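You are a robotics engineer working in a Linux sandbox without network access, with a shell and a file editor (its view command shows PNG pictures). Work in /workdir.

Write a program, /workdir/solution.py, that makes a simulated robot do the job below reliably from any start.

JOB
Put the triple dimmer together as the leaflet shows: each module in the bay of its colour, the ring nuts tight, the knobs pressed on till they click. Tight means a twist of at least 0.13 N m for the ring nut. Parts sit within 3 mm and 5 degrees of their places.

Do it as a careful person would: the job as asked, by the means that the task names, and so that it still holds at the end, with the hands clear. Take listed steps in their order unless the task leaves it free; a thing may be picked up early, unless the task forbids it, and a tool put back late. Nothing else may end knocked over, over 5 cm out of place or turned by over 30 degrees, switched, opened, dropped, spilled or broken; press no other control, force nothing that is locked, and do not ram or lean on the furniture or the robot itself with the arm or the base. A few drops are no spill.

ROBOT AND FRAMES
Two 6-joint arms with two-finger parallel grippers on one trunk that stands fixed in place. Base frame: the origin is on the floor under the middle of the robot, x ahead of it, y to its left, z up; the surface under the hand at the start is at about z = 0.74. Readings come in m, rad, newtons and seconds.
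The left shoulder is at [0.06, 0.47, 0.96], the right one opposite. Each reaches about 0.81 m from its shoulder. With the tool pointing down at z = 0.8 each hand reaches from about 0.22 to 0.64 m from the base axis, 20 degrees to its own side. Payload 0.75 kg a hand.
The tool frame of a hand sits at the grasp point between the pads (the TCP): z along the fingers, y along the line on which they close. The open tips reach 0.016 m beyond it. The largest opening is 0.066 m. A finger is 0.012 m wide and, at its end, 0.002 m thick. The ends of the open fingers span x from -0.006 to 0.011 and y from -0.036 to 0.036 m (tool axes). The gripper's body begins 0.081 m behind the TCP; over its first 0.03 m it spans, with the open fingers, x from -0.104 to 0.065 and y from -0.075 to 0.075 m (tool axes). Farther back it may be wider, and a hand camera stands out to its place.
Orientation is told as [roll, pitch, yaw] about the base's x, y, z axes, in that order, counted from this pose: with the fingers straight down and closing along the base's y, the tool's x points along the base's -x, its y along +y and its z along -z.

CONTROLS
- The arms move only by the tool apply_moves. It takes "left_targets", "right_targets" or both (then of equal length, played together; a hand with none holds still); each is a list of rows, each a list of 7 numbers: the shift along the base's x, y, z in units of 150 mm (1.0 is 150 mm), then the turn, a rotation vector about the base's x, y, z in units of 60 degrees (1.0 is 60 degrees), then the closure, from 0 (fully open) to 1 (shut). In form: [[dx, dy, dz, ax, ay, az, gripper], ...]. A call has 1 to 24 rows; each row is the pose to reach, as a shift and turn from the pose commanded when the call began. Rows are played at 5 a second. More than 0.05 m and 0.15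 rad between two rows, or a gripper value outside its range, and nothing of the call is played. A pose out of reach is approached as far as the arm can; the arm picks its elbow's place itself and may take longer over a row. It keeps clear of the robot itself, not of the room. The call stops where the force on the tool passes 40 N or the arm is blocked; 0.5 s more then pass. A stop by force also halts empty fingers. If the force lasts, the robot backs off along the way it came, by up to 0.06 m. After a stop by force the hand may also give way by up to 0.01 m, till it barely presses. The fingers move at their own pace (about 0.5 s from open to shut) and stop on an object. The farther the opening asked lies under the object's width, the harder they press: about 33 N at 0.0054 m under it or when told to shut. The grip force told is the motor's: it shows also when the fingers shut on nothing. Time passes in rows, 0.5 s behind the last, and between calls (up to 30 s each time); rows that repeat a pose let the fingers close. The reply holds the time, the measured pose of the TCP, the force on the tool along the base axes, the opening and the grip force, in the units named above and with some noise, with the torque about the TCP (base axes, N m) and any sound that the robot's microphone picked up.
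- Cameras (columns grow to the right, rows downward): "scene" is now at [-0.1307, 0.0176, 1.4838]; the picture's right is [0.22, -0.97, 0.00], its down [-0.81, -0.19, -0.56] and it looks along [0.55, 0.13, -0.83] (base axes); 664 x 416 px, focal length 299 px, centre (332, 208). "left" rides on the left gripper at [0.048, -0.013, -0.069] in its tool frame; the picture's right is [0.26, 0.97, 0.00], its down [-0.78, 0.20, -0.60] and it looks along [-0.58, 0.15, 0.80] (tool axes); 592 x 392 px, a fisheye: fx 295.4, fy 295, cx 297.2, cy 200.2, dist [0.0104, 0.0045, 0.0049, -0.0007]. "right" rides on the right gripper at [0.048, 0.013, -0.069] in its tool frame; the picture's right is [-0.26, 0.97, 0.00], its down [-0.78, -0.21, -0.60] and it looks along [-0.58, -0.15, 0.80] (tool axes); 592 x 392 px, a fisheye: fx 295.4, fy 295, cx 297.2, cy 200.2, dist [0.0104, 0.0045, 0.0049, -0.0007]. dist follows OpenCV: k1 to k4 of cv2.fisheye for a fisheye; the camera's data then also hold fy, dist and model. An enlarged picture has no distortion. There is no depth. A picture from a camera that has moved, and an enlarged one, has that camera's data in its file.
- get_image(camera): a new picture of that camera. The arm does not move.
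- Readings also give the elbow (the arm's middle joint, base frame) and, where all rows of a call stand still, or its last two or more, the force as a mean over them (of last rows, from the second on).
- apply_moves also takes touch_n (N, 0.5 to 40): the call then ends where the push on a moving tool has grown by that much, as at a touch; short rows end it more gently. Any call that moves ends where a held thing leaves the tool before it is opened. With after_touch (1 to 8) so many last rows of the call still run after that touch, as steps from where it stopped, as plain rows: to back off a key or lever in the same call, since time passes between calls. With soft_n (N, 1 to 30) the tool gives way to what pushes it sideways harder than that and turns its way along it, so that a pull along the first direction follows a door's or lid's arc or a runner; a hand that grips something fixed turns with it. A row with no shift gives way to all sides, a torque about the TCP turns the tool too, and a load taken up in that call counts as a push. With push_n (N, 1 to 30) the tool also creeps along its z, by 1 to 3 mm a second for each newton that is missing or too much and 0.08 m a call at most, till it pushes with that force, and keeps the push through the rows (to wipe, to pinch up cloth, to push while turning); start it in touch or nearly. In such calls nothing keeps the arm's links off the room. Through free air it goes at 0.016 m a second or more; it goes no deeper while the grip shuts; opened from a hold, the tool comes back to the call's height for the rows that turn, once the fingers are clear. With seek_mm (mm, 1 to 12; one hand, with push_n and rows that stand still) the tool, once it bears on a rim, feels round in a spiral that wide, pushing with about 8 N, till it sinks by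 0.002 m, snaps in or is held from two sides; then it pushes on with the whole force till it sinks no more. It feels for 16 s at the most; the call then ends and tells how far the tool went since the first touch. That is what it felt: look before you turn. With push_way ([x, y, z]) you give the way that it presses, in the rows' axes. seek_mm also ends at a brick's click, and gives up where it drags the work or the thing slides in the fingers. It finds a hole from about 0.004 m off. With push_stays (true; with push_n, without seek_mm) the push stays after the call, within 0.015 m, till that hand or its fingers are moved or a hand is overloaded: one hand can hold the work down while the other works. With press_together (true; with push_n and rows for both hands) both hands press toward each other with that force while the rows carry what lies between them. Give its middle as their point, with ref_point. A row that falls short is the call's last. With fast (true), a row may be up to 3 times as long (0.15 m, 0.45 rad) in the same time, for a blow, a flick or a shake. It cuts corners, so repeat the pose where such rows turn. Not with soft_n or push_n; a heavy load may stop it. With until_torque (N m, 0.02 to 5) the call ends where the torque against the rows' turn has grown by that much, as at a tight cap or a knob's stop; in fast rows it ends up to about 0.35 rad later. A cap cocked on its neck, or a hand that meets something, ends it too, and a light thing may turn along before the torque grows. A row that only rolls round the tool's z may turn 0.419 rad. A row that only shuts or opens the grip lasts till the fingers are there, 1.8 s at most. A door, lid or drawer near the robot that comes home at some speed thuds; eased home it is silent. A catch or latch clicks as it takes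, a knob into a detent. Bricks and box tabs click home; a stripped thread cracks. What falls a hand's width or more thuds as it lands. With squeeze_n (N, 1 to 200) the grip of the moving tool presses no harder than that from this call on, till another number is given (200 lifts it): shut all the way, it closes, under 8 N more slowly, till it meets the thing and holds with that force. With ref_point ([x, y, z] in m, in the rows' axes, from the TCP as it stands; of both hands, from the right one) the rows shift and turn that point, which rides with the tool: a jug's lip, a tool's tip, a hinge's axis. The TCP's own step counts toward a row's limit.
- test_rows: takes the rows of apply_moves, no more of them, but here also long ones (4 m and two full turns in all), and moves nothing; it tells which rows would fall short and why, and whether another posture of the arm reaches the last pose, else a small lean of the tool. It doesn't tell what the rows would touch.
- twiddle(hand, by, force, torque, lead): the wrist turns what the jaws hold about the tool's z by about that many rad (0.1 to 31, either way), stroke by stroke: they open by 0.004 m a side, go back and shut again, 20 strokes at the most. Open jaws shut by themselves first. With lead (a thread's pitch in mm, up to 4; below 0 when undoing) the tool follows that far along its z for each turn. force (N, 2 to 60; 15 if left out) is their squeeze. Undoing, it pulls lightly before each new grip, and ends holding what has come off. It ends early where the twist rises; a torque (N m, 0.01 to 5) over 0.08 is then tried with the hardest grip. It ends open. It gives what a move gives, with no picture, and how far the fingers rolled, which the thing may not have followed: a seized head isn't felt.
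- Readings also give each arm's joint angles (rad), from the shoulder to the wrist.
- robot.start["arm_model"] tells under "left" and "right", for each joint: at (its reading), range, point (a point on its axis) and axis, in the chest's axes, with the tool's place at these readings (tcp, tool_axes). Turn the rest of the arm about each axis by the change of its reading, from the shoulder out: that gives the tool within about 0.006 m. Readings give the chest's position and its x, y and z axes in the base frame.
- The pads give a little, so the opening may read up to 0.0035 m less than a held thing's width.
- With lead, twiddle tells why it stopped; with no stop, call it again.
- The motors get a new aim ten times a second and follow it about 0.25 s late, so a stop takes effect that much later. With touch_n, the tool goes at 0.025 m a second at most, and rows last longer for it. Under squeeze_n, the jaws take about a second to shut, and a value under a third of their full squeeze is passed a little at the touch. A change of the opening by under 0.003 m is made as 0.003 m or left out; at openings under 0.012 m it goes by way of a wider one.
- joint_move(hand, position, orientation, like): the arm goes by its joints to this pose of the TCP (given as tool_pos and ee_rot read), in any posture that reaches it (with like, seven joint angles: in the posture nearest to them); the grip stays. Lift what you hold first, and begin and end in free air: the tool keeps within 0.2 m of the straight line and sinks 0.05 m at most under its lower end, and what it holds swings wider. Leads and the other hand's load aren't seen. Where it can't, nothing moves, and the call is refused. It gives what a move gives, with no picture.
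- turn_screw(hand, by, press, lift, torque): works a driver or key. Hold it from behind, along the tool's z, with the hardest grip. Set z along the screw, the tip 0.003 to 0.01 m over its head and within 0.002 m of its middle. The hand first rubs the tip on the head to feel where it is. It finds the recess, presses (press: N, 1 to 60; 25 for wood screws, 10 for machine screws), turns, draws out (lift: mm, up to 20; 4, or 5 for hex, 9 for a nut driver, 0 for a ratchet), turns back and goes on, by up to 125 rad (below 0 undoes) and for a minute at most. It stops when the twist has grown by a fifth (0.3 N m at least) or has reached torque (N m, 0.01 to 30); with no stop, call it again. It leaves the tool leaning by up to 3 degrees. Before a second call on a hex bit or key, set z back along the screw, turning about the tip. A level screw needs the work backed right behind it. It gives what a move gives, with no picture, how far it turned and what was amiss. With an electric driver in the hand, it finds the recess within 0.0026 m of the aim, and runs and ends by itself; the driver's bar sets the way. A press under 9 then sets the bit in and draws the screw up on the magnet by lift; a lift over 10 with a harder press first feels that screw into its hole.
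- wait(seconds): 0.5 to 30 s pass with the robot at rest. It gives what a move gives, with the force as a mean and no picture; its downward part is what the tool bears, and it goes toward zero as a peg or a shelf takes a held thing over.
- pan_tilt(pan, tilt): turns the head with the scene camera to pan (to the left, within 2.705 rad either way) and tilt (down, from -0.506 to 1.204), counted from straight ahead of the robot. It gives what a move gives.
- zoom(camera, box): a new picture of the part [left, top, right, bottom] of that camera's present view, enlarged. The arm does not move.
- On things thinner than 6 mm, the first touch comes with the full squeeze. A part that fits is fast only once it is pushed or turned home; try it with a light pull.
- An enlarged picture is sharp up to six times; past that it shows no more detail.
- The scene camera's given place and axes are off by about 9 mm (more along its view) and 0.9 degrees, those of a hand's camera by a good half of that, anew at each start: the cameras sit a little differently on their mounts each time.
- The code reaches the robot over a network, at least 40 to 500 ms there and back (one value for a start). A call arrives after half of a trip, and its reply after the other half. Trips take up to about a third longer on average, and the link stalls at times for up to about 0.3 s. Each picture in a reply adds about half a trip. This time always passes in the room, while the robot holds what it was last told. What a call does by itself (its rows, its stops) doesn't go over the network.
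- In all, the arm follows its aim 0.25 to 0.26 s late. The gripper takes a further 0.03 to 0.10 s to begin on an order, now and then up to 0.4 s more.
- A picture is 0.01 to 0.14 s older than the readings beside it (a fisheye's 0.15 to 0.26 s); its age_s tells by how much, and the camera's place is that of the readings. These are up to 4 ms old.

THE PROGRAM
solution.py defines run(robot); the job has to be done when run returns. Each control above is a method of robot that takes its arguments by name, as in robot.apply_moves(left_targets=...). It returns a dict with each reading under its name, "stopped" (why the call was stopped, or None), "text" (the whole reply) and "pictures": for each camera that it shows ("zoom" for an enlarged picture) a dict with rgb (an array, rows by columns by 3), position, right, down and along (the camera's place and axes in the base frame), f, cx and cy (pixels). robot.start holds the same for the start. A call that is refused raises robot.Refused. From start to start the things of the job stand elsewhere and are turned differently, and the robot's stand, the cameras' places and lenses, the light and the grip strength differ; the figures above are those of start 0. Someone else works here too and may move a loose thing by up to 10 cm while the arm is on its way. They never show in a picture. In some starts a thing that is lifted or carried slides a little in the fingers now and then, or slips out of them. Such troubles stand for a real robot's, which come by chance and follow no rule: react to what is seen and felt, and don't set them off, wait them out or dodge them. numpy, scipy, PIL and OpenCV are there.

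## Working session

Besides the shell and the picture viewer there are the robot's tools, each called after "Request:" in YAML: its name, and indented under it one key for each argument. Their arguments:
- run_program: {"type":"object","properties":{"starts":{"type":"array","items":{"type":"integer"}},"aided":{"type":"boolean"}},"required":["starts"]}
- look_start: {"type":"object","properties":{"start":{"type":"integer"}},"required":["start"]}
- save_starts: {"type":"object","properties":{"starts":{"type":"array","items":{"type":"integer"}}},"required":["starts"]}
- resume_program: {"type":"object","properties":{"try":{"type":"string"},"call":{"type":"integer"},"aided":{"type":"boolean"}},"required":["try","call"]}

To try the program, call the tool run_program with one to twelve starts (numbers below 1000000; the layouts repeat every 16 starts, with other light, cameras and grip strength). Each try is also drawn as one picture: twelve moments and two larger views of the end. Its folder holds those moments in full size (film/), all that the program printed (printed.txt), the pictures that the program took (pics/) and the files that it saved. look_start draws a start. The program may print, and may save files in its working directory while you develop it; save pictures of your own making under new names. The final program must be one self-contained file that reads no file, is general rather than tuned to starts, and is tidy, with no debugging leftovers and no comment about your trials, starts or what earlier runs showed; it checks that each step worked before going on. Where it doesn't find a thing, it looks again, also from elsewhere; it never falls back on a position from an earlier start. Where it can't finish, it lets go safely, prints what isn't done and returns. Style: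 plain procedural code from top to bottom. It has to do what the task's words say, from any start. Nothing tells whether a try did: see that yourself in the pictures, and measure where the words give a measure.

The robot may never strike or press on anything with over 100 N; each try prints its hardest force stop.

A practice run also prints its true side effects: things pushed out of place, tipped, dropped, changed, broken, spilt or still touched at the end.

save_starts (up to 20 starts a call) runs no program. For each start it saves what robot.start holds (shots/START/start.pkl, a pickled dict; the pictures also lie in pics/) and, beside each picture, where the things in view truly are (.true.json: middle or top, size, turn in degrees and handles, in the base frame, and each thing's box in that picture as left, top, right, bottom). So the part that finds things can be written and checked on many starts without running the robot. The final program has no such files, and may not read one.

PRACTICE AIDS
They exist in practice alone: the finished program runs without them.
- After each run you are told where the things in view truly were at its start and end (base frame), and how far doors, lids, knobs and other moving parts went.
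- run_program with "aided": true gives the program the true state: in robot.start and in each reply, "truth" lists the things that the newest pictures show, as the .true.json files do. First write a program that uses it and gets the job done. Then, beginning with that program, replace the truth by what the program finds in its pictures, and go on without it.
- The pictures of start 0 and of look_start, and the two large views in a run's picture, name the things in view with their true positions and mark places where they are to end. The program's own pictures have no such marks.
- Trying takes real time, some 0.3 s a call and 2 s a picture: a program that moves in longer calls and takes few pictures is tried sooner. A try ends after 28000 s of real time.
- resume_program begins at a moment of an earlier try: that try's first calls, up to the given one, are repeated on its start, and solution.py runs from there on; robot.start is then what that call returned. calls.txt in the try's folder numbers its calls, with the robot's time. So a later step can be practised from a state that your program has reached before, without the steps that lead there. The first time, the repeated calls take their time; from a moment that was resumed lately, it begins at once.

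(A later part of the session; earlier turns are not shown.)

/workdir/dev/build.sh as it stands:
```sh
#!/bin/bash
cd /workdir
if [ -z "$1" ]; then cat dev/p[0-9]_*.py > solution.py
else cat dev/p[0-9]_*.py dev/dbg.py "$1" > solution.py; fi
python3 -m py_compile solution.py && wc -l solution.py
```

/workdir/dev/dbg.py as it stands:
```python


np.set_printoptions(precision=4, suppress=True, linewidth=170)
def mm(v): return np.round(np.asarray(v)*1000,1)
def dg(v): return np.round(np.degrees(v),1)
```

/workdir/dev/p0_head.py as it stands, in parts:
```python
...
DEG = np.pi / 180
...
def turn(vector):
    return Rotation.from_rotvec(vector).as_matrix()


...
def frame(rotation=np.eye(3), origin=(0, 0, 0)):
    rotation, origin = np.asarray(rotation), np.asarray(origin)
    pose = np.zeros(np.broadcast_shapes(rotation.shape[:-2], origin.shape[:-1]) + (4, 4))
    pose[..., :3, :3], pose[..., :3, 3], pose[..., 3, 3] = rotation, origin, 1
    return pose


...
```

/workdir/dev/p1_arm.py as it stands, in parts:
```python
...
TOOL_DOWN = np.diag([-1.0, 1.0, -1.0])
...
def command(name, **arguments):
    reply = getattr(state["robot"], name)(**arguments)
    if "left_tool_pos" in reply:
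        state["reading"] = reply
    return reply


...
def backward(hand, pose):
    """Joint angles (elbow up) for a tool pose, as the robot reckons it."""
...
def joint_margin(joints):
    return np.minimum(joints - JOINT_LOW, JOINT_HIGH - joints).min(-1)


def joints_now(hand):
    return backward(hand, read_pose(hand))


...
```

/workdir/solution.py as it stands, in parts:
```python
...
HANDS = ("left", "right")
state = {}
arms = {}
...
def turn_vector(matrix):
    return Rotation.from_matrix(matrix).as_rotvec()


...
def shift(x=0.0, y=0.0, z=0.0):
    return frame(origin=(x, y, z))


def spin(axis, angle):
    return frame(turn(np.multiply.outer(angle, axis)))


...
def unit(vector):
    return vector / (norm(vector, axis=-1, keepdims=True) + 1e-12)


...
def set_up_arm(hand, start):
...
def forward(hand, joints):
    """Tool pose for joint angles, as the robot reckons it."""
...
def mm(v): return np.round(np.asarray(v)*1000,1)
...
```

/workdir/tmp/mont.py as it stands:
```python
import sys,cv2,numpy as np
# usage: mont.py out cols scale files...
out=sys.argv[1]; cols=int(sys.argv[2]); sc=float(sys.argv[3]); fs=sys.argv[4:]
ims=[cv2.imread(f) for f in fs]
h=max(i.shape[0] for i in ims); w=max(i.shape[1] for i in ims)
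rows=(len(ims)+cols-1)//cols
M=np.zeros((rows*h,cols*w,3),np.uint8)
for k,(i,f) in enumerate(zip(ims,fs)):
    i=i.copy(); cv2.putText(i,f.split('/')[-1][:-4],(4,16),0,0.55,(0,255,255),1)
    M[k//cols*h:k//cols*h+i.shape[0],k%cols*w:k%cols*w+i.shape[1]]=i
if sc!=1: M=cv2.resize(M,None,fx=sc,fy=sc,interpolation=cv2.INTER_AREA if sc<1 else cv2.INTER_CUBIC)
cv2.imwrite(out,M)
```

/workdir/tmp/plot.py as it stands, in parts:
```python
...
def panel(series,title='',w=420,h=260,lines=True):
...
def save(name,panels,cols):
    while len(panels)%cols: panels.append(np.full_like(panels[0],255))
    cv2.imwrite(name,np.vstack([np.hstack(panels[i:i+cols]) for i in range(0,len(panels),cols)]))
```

View /workdir/tmp/m.png

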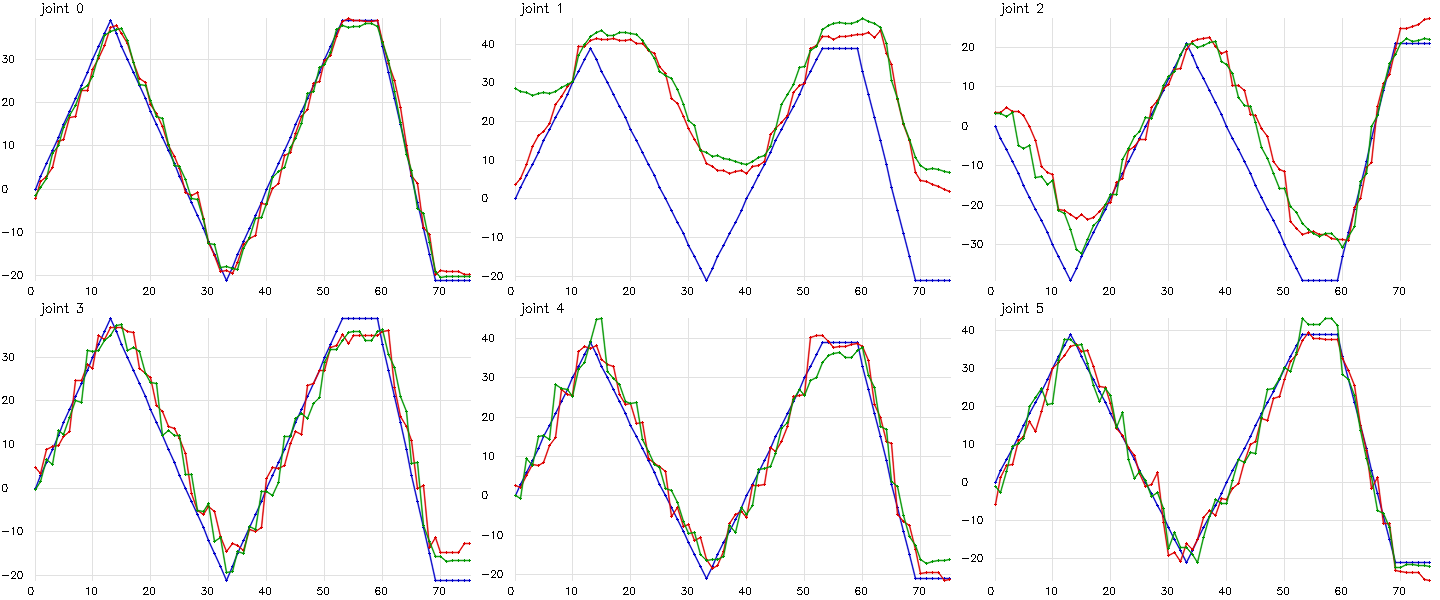

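```bash
cd /workdir; cat > tmp/id2.py <<'EOF'
import sys; sys.path[:0]=['/workdir','/workdir/tmp']
from plot import *
import pickle
from solution import *
st=pickle.load(open('shots/7/start.pkl','rb')); state['reading']=st
for h in HANDS: set_up_arm(h,st)
L=pickle.load(open('runs/009_start7/log.pkl','rb'))
def jac(h,q):
    T=forward(h,q); J=[]
    for e in np.eye(6):
        U=forward(h,q+e*1e-6); J.append(np.r_[U[:3,3]-T[:3,3],turn_vector(U[:3,:3]@T[:3,:3].T)]/1e-6)
    return np.array(J).T
P=[]
for j in range(6):
    ser=[]
    for h in HANDS:
        lead=np.array([l['aim'][h]-l['q'][h] for l in L])
        tau=np.array([jac(h,l['q'][h]).T@np.r_[l['r'][h+'_contact_force'],l['r'][h+'_torque']] for l in L])
        ser.append((lead[:,j]*1e3,tau[:,j]))
    P.append(panel(ser,'tau vs lead joint %d'%j,lines=False,w=480,h=300))
save('tmp/m.png',P,3)
for h in HANDS:
  for tag in('stair','rand'):
    S=[l for l in L if l['tag']==tag and np.abs(l['path']).max()>0]
    E=[]
    for l in S:
        A=forward(h,l['aim'][h]); B=forward(h,l['q'][h]); r=unit((A[:3,3]-arms[h]['shoulder'])*[1,1,0]); F=np.array([r,np.cross(Z,r),Z])
        E.append(np.r_[F@(B[:3,3]-A[:3,3]),F@turn_vector(B[:3,:3]@A[:3,:3].T)])
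    E=np.array(E); print(h,tag,'mean',mm(E.mean(0)),'std',mm(E.std(0)),'diffstd',mm(np.diff(E,axis=0).std(0)/2**.5))
  S=[l for l in L if l['tag']=='rand']
  for j in range(6):
    d=np.array([l['path'][-1][j] for l in S]); e=np.array([l['q'][h][j]-l['aim'][h][j] for l in S]); n=np.array([len(l['path']) for l in S])
    print(j,[('%+d'%s,nn,mm(e[k].mean()),mm(e[k].std())) for s in(1,-1) for nn in((2,3),(4,5)) for k in[(s*d>.025)&np.isin(n,nn)]])
print([round(b['r']['time_s']-a['r']['time_s'],1) for a,b in zip(L[70:90],L[71:91])])
EOF
python3 tmp/id2.py | sed 's/np.float64//g'
```

```text
left stair mean [-3.8  0.1 -9.1  0.  23.7  0.5] std [1.2 1.5 3.6 3.3 7.7 2.8] diffstd [0.4 0.6 0.6 2.2 2.5 2.1]
left rand mean [-3.6  0.1 -9.   0.5 25.7  0.7] std [ 2.4  1.   5.7  3.2 13.7  3.6] diffstd [ 2.6  1.1  5.9  3.5 14.4  4. ]
0 [('+1', (2, 3), (-1.7), (1.6)), ('+1', (4, 5), (-1.5), (1.1)), ('-1', (2, 3), (0.5), (2.1)), ('-1', (4, 5), (0.0), (2.3))]
1 [('+1', (2, 3), (2.5), (1.6)), ('+1', (4, 5), (2.7), (2.2)), ('-1', (2, 3), (28.4), (1.8)), ('-1', (4, 5), (28.8), (1.8))]
2 [('+1', (2, 3), (-4.2), (1.9)), ('+1', (4, 5), (-2.1), (2.8)), ('-1', (2, 3), (13.4), (2.8)), ('-1', (4, 5), (12.7), (3.8))]
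3 [('+1', (2, 3), (-2.5), (2.7)), ('+1', (4, 5), (-0.7), (3.6)), ('-1', (2, 3), (4.6), (2.3)), ('-1', (4, 5), (7.0), (2.5))]
4 [('+1', (2, 3), (1.4), (2.5)), ('+1', (4, 5), (2.4), (3.4)), ('-1', (2, 3), (7.0), (2.3)), ('-1', (4, 5), (6.5), (3.5))]
5 [('+1', (2, 3), (-2.8), (2.5)), ('+1', (4, 5), (-4.1), (3.4)), ('-1', (2, 3), (1.6), (5.1)), ('-1', (4, 5), (2.2), (5.3))]
right stair mean [ -3.7  -0.1 -10.1  -0.9  25.8  -0.2] std [0.9 1.4 3.8 3.1 8.4 2.6] diffstd [0.4 0.6 0.7 2.1 2.4 2.4]
right rand mean [-3.6 -0.2 -9.4 -0.5 25.8 -0.4] std [ 1.9  1.   5.6  3.  13.   3.4] diffstd [ 2.   0.9  5.7  3.4 13.5  3.6]
0 [('+1', (2, 3), (-0.9), (1.8)), ('+1', (4, 5), (-2.4), (2.5)), ('-1', (2, 3), (0.9), (1.8)), ('-1', (4, 5), (0.2), (2.2))]
1 [('+1', (2, 3), (4.5), (1.9)), ('+1', (4, 5), (3.9), (2.3)), ('-1', (2, 3), (30.1), (2.0)), ('-1', (4, 5), (30.1), (1.5))]
2 [('+1', (2, 3), (-0.1), (3.8)), ('+1', (4, 5), (0.2), (2.9)), ('-1', (2, 3), (10.8), (3.4)), ('-1', (4, 5), (11.1), (2.6))]
3 [('+1', (2, 3), (0.4), (3.3)), ('+1', (4, 5), (-1.0), (2.9)), ('-1', (2, 3), (4.9), (2.8)), ('-1', (4, 5), (6.2), (3.8))]
4 [('+1', (2, 3), (0.5), (2.6)), ('+1', (4, 5), (0.4), (3.3)), ('-1', (2, 3), (9.6), (3.3)), ('-1', (4, 5), (6.0), (2.2))]
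5 [('+1', (2, 3), (-6.6), (3.5)), ('+1', (4, 5), (-4.5), (6.5)), ('-1', (2, 3), (0.6), (2.8)), ('-1', (4, 5), (2.3), (4.3))]
[1.1, 1.1, 1.1, 1.0, 1.1, 1.7, 1.1, 1.7, 1.5, 1.5, 1.0, 1.9, 1.3, 1.5, 1.1, 1.9, 1.7, 1.2, 1.1, 1.9]
```

View /workdir/tmp/m.png

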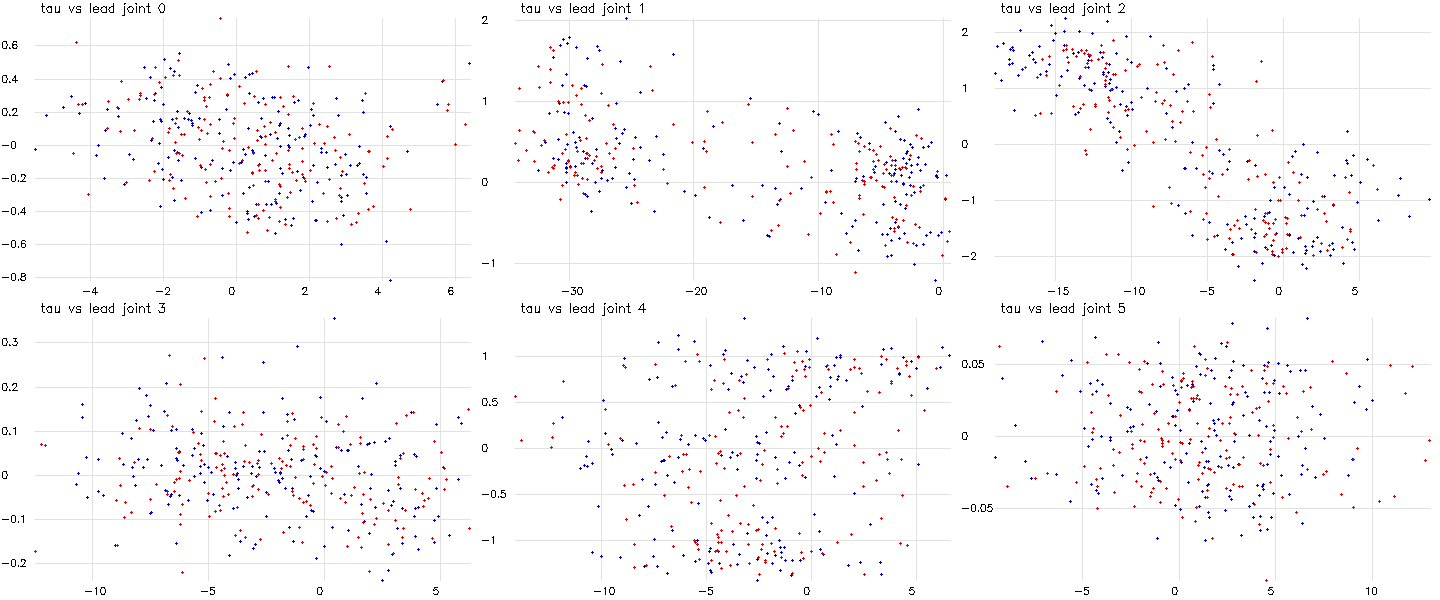

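```bash
cd /workdir
cat > dev/e3.py <<'EOF'
import pickle,time
def run(robot):
    t0=time.time()
    state.update(robot=robot, reading=robot.start)
    for h in HANDS: set_up_arm(h, robot.start)
    rng=np.random.default_rng(int(robot.start['left_tool_pos'][0]*1e4))
    log=[]; aim={}
    for h in HANDS:
        s=arms[h]['side']; P=frame(turn(-15*DEG*Y)@TOOL_DOWN,(0.40,s*0.27,0.97))
        r=command('joint_move',hand=h,position=P[:3,3].tolist(),orientation=Rotation.from_matrix(P[:3,:3]@TOOL_DOWN).as_euler('xyz').tolist())
        aim[h]=backward(h,P)
    def go(paths,tag):
        a={}
        for h in HANDS:
            o=forward(h,aim[h])
            a[h+'_targets']=[[*((p[:3,3]-o[:3,3])/0.15),*(turn_vector(p[:3,:3]@o[:3,:3].T)/(60*DEG)),0.0] for p in forward(h,paths[h])]
        d={h:paths[h][-1]-aim[h] for h in HANDS}
        for h in HANDS: aim[h]=paths[h][-1]
        r=command('apply_moves',**a)
        log.append(dict(tag=tag,d=d,aim=dict(aim),q={h:joints_now(h) for h in HANDS},r={k:v for k,v in r.items() if k not in('pictures','truth')}))
        if r['stopped']: print(r['stopped'])
    def pick(h):
        s=arms[h]['side']
        while True:
            az=rng.uniform(-np.pi,np.pi); t=rng.uniform(-50,50)*DEG
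            P=frame(turn(az*Z)@turn(t*Y)@TOOL_DOWN,(rng.uniform(.2,.56),s*rng.uniform(.12,.45),rng.uniform(.93,.98)))
            q=backward(h,P)
            if joint_margin(q)>.08 and np.abs(q-aim[h]).max()<1.6 and P[0,3]-.2*P[0,2]<.5 and s*(P[1,3]-.2*P[1,2])>.15: return q
    for i in range(28):
        q={h:pick(h) for h in HANDS}
        go({h:np.linspace(aim[h],q[h],25)[1:] for h in HANDS},'far')
        w={h:rng.choice([-1,1],6)*.05 for h in HANDS}
        for s in(1,-1): go({h:np.linspace(aim[h],aim[h]+s*w[h],4)[[1,2,3,3]] for h in HANDS},'near')
    pickle.dump(log,open('log.pkl','wb')); print('real',time.time()-t0)
EOF
dev/build.sh dev/e3.py
```

```text
257 solution.py
```

Request:
run_program:
  starts: [8,6]

```text
start 8: the program ran to its end; ended at 244 s after 86 calls; force stops 0; side effects: none; picture: runs/010_start8/film.png
truly, at the start (base frame, m): blue dimmer module middle [0.655, 0.156, 0.778], turned 100.0 degrees; red dimmer module middle [0.447, 0.231, 0.778], turned -76.0 degrees; green dimmer module middle [0.572, 0.276, 0.778], turned 178.0 degrees; insulating shield middle [0.495, -0.255, 0.762], turned -90.0 degrees; brass face plate middle [0.595, -0.255, 0.762], turned -90.0 degrees; ring nut middle [0.416, 0.186, 0.756], turned 73.0 degrees; ring nut middle [0.616, 0.301, 0.744], turned -21.0 degrees; ring nut middle [0.626, -0.125, 0.756], turned 73.0 degrees; brass knob middle [0.518, 0.254, 0.764], turned -65.0 degrees; brass knob middle [0.504, 0.19, 0.764], turned 69.0 degrees; brass knob middle [0.433, 0.139, 0.764], turned -69.0 degrees; dimmer housing middle [0.53, -0.03, 0.767], turned -90.0 degrees; dimmer board middle [0.54, -0.03, 0.75], turned -90.0 degrees; grey t-shirt middle [0.503, 0.498,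 0.781], its own corners (two of the hem, then the upper outer ends) [[0.634, 0.497, 0.743], [0.487, 0.474, 0.742], [0.6, 0.602, 0.741], [0.588, 0.431, 0.741]], the middle of its top edge [0.373, 0.523, 0.747], 13% lying open
truly, at the end (base frame, m): blue dimmer module middle [0.655, 0.156, 0.778], turned 100.0 degrees; red dimmer module middle [0.447, 0.231, 0.778], turned -76.0 degrees; green dimmer module middle [0.572, 0.276, 0.778], turned 178.0 degrees; insulating shield middle [0.495, -0.255, 0.762], turned -90.0 degrees; brass face plate middle [0.595, -0.255, 0.762], turned -90.0 degrees; ring nut middle [0.416, 0.186, 0.756], turned 73.0 degrees; ring nut middle [0.616, 0.301, 0.744], turned -21.0 degrees; brass knob middle [0.518, 0.254, 0.764], turned -65.0 degrees; brass knob middle [0.504, 0.19, 0.764], turned 69.0 degrees; brass knob middle [0.433, 0.139, 0.764], turned -69.0 degrees; dimmer housing middle [0.53, -0.03, 0.767], turned -90.0 degrees; dimmer board middle [0.54, -0.03, 0.75], turned -90.0 degrees; grey t-shirt middle [0.503, 0.498, 0.781], its own corners (two of the hem, then the upper outer ends) [[0.634, 0.497, 0.743], [0.487, 0.474, 0.742], [0.6, 0.602, 0.741], [0.588, 0.431, 0.741]], the middle of its top edge [0.373, 0.523, 0.747], 13% lying open
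real 205.5748975276947

start 6: the program ran to its end; ended at 247 s after 86 calls; force stops 0; side effects: none; picture: runs/010_start6/film.png
truly, at the start (base frame, m): blue dimmer module middle [0.644, 0.201, 0.778], turned 178.0 degrees; red dimmer module middle [0.676, 0.064, 0.778], turned -174.0 degrees; green dimmer module middle [0.581, 0.388, 0.753], turned 2.0 degrees; insulating shield middle [0.495, -0.205, 0.762], turned -90.0 degrees; brass face plate middle [0.595, -0.205, 0.762], turned -90.0 degrees; ring nut middle [0.512, 0.2, 0.756], turned 172.0 degrees; brass knob middle [0.362, 0.236, 0.754], turned -86.0 degrees; brass knob middle [0.581, 0.266, 0.764], turned 4.0 degrees; brass knob middle [0.512, 0.159, 0.764], turned 175.0 degrees; dimmer housing middle [0.53, 0.02, 0.767], turned -90.0 degrees; dimmer board middle [0.54, 0.02, 0.75], turned -90.0 degrees; grey t-shirt middle [0.503, 0.548, 0.781], its own corners (two of the hem, then the upper outer ends) [[0.634, 0.547, 0.743], [0.487, 0.524, 0.742], [0.6, 0.652, 0.741], [0.588, 0.481, 0.741]], the middle of its top edge [0.373, 0.573, 0.747], 13% lying open
truly, at the end (base frame, m): blue dimmer module middle [0.644, 0.201, 0.778], turned 178.0 degrees; red dimmer module middle [0.676, 0.064, 0.778], turned -174.0 degrees; green dimmer module middle [0.581, 0.388, 0.753], turned 2.0 degrees; insulating shield middle [0.495, -0.205, 0.762], turned -90.0 degrees; brass face plate middle [0.595, -0.205, 0.762], turned -90.0 degrees; ring nut middle [0.58, 0.19, 0.756], turned 156.0 degrees; ring nut middle [0.512, 0.2, 0.756], turned 172.0 degrees; ring nut middle [0.589, 0.139, 0.756], turned 102.0 degrees; brass knob middle [0.362, 0.236, 0.754], turned -86.0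 degrees; brass knob middle [0.581, 0.266, 0.764], turned 4.0 degrees; brass knob middle [0.512, 0.159, 0.764], turned 175.0 degrees; dimmer housing middle [0.53, 0.02, 0.767], turned -90.0 degrees; dimmer board middle [0.54, 0.02, 0.75], turned -90.0 degrees; grey t-shirt middle [0.503, 0.548, 0.781], its own corners (two of the hem, then the upper outer ends) [[0.634, 0.547, 0.743], [0.487, 0.524, 0.742], [0.6, 0.652, 0.741], [0.588, 0.481, 0.741]], the middle of its top edge [0.373, 0.573, 0.747], 13% lying open
real 209.15104055404663
```

```bash
cd /workdir; ls -l --time-style=full-iso runs/010_start*/log.pkl; cat > tmp/id3.py <<'EOF'
import sys; sys.path[:0]=['/workdir','/workdir/tmp']
from plot import *
import pickle
from solution import *
st=pickle.load(open('shots/7/start.pkl','rb')); state['reading']=st
for h in HANDS: set_up_arm(h,st)
print(arms['left']['signs'],arms['right']['signs'],arms['left']['crank'],arms['left']['lengths'])
def levers(h,q):
    def pts(q):
        T=forward(h,q); up,fo,tl=arms[h]['lengths']
        el=(spin(Z,q[0])@spin(Y,q[1]+arms[h]['crank'])@shift(z=up))[2,3]
        return np.array([el,T[2,3]-tl*T[2,2],T[2,2]*.1,T[2,0]*.1])
    return np.array([(pts(q+e*1e-6)-pts(q))/1e-6 for e in np.eye(6)])
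P=[]
D={}
for run in('010_start8','010_start6'):
  L=pickle.load(open(f'runs/{run}/log.pkl','rb'))
  for h in HANDS:
    for l in L:
        if l['r']['stopped']: continue
        D.setdefault((run,h),[]).append((l['q'][h]-l['aim'][h],np.sign(l['d'][h]),levers(h,l['q'][h]),np.abs(l['d'][h]),l['tag']=='far',l['q'][h]))
for j in range(6):
  ser=[]
  for key in list(D)+['all']:
    d=D[key] if key!='all' else sum(D.values(),[])
    d=[x for x in d if x[3][j]>.045]
    y=np.array([x[0][j] for x in d])*1e3; s=np.array([x[1][j] for x in d]); G=np.array([x[2][j] for x in d]); far=np.array([x[4] for x in d])
    A=np.c_[s,s*far,G]; x=np.linalg.solve(A.T@A+1e-5*np.eye(A.shape[1]),A.T@y)
    if key=='all':
        g=G@x[2:]; A2=np.c_[A,s*np.abs(g)]; x2=np.linalg.solve(A2.T@A2+1e-5*np.eye(A2.shape[1]),A2.T@y)
        print(j,key,x.round(1),'rms %.1f'%(A@x-y).std(),'| load',x2[[0,-1]].round(2),'rms %.1f'%(A2@x2-y).std())
        P.append(panel([(g[s>0],y[s>0]),(g[s<0],y[s<0])],'joint %d'%j,lines=False))
    else: print('   ',key,x[:2].round(1),'rms %.1f'%(A@x-y).std())
save('tmp/m.png',P,3)
EOF
python3 tmp/id3.py
```

```text
-rw-r--r-- 1 agent agent 213076 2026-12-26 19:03:35.530397651 +0000 runs/010_start6/log.pkl
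-rw-r--r-- 1 agent agent 213230 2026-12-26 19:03:31.958397811 +0000 runs/010_start8/log.pkl
[-1.  1.  1. -1.  1. -1.] [1. 1. 1. 1. 1. 1.] 0.19584793722373392 (np.float64(0.30588394858181095), np.float64(0.29998376622744105), np.float64(0.19972443516004745))
    ('010_start8', 'left') [-2.2 -0.4] rms 2.4
    ('010_start8', 'right') [-3.1  0.7] rms 2.2
    ('010_start6', 'left') [-1.7 -1.2] rms 1.9
    ('010_start6', 'right') [-3.  -0.3] rms 2.1
0 all [-2.5 -0.3 -0.  -0.   0.  -0. ] rms 2.2 | load [-2.48 -0.  ] rms 2.2
    ('010_start8', 'left') [-10.2  -0.7] rms 3.2
    ('010_start8', 'right') [-10.1   0.2] rms 3.0
    ('010_start6', 'left') [-10.2   0.2] rms 3.7
    ('010_start6', 'right') [-9.6  0.2] rms 3.5
1 all [-10.   -0.  -19.3 -29.6 -16.5   2.1] rms 3.5 | load [-3.12 -0.59] rms 2.6
    ('010_start8', 'left') [-6.6 -1.4] rms 2.9
    ('010_start8', 'right') [-7.4 -0.6] rms 2.7
    ('010_start6', 'left') [-6.7 -0.5] rms 3.1
    ('010_start6', 'right') [-7.9  0.3] rms 3.4
2 all [ -7.1  -0.6   0.  -29.4 -15.3   3.5] rms 3.1 | load [-6.73 -0.05] rms 3.1
    ('010_start8', 'left') [-3.4 -0.5] rms 2.5
    ('010_start8', 'right') [-2.8  0.3] rms 3.1
    ('010_start6', 'left') [-2.2 -2.2] rms 2.2
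    ('010_start6', 'right') [-2.9 -0.3] rms 2.5
3 all [ -2.8  -0.7   0.    0.  -87.6   4.6] rms 2.8 | load [-2.52 -0.14] rms 2.7
    ('010_start8', 'left') [-3.1 -0. ] rms 3.0
    ('010_start8', 'right') [-3.3  0.9] rms 3.3
    ('010_start6', 'left') [-2.8 -1.2] rms 3.0
    ('010_start6', 'right') [-3.4 -0.7] rms 2.8
4 all [ -3.2  -0.4   0.   -0.  -41.8  -1.5] rms 3.1 | load [-3.41  0.27] rms 3.1
    ('010_start8', 'left') [-2.1 -1.5] rms 3.8
    ('010_start8', 'right') [-2.2 -1.4] rms 4.9
    ('010_start6', 'left') [-2.6 -0.3] rms 3.3
    ('010_start6', 'right') [-3.  -0.1] rms 3.3
5 all [ -2.4  -0.9   0.    0.    0.  -80.1] rms 3.9 | load [-2.73  1.08] rms 3.9
```

View /workdir/tmp/m.png

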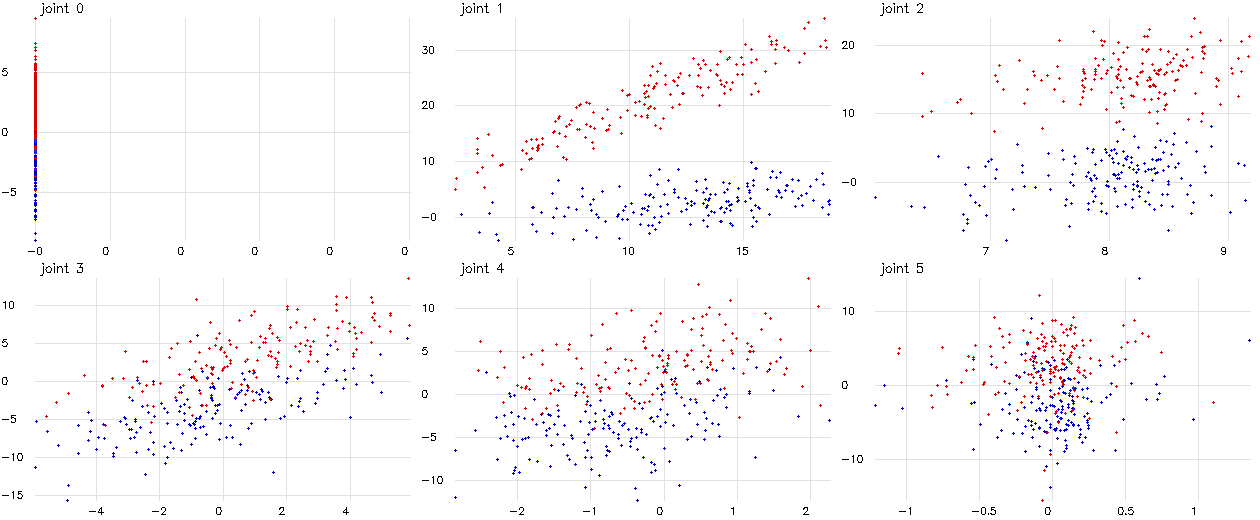

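```bash
cd /workdir
python3 - <<'EOF'
import pickle
for r in ('003_start0','004_start0','005_start0'):
  try:
    L=pickle.load(open(f'/workdir/runs/{r}/log.pkl','rb'))
    print(r,[(i,l['tag'],l['cam'],l['pic']['rgb'].shape[:2]) for i,l in enumerate(L)])
  except Exception as e: print(r,e)
EOF
ls runs/003_start0/pics | grep png | tr '\n' ' '
```

```text
003_start0 [(0, 'housing', 'right', (392, 592)), (1, 'housing', 'right', (592, 592)), (2, 'housing', 'right', (392, 592)), (3, 'housing', 'right', (592, 592)), (4, 'knob', 'left', (392, 592)), (5, 'knob', 'left', (592, 592)), (6, 'nut', 'left', (392, 592)), (7, 'nut', 'left', (592, 592)), (8, 'red', 'left', (392, 592)), (9, 'red', 'left', (592, 592)), (10, 'knob lying', 'left', (392, 592)), (11, 'knob lying', 'left', (592, 592)), (12, 'blue lying', 'left', (392, 592)), (13, 'blue lying', 'left', (592, 592)), (14, '', 'left', (392, 592)), (15, '', 'scene', (416, 664)), (16, '', 'scene', (416, 664))]
004_start0 [(0, '', 'right', (392, 592)), (1, '', 'right', (592, 592)), (2, '', 'right', (592, 592)), (3, '', 'scene', (416, 664))]
005_start0 [Errno 2] No such file or directory: '/workdir/runs/005_start0/log.pkl'
000_left.png 000_right.png 000_scene.png 003_right.png 004_zoom.png 007_right.png 008_zoom.png 014_left.png 015_zoom.png 018_left.png 019_zoom.png 024_left.png 025_zoom.png 028_left.png 029_zoom.png 034_left.png 035_zoom.png 037_left.png 038_scene.png 039_zoom.png 
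```

```bash
cd /workdir/runs/003_start0/pics; python3 /workdir/tmp/mont.py /workdir/tmp/m.png 3 0.85 015_zoom.png 019_zoom.png 025_zoom.png 029_zoom.png 035_zoom.png 008_zoom.png
```

```text
(no output)
```

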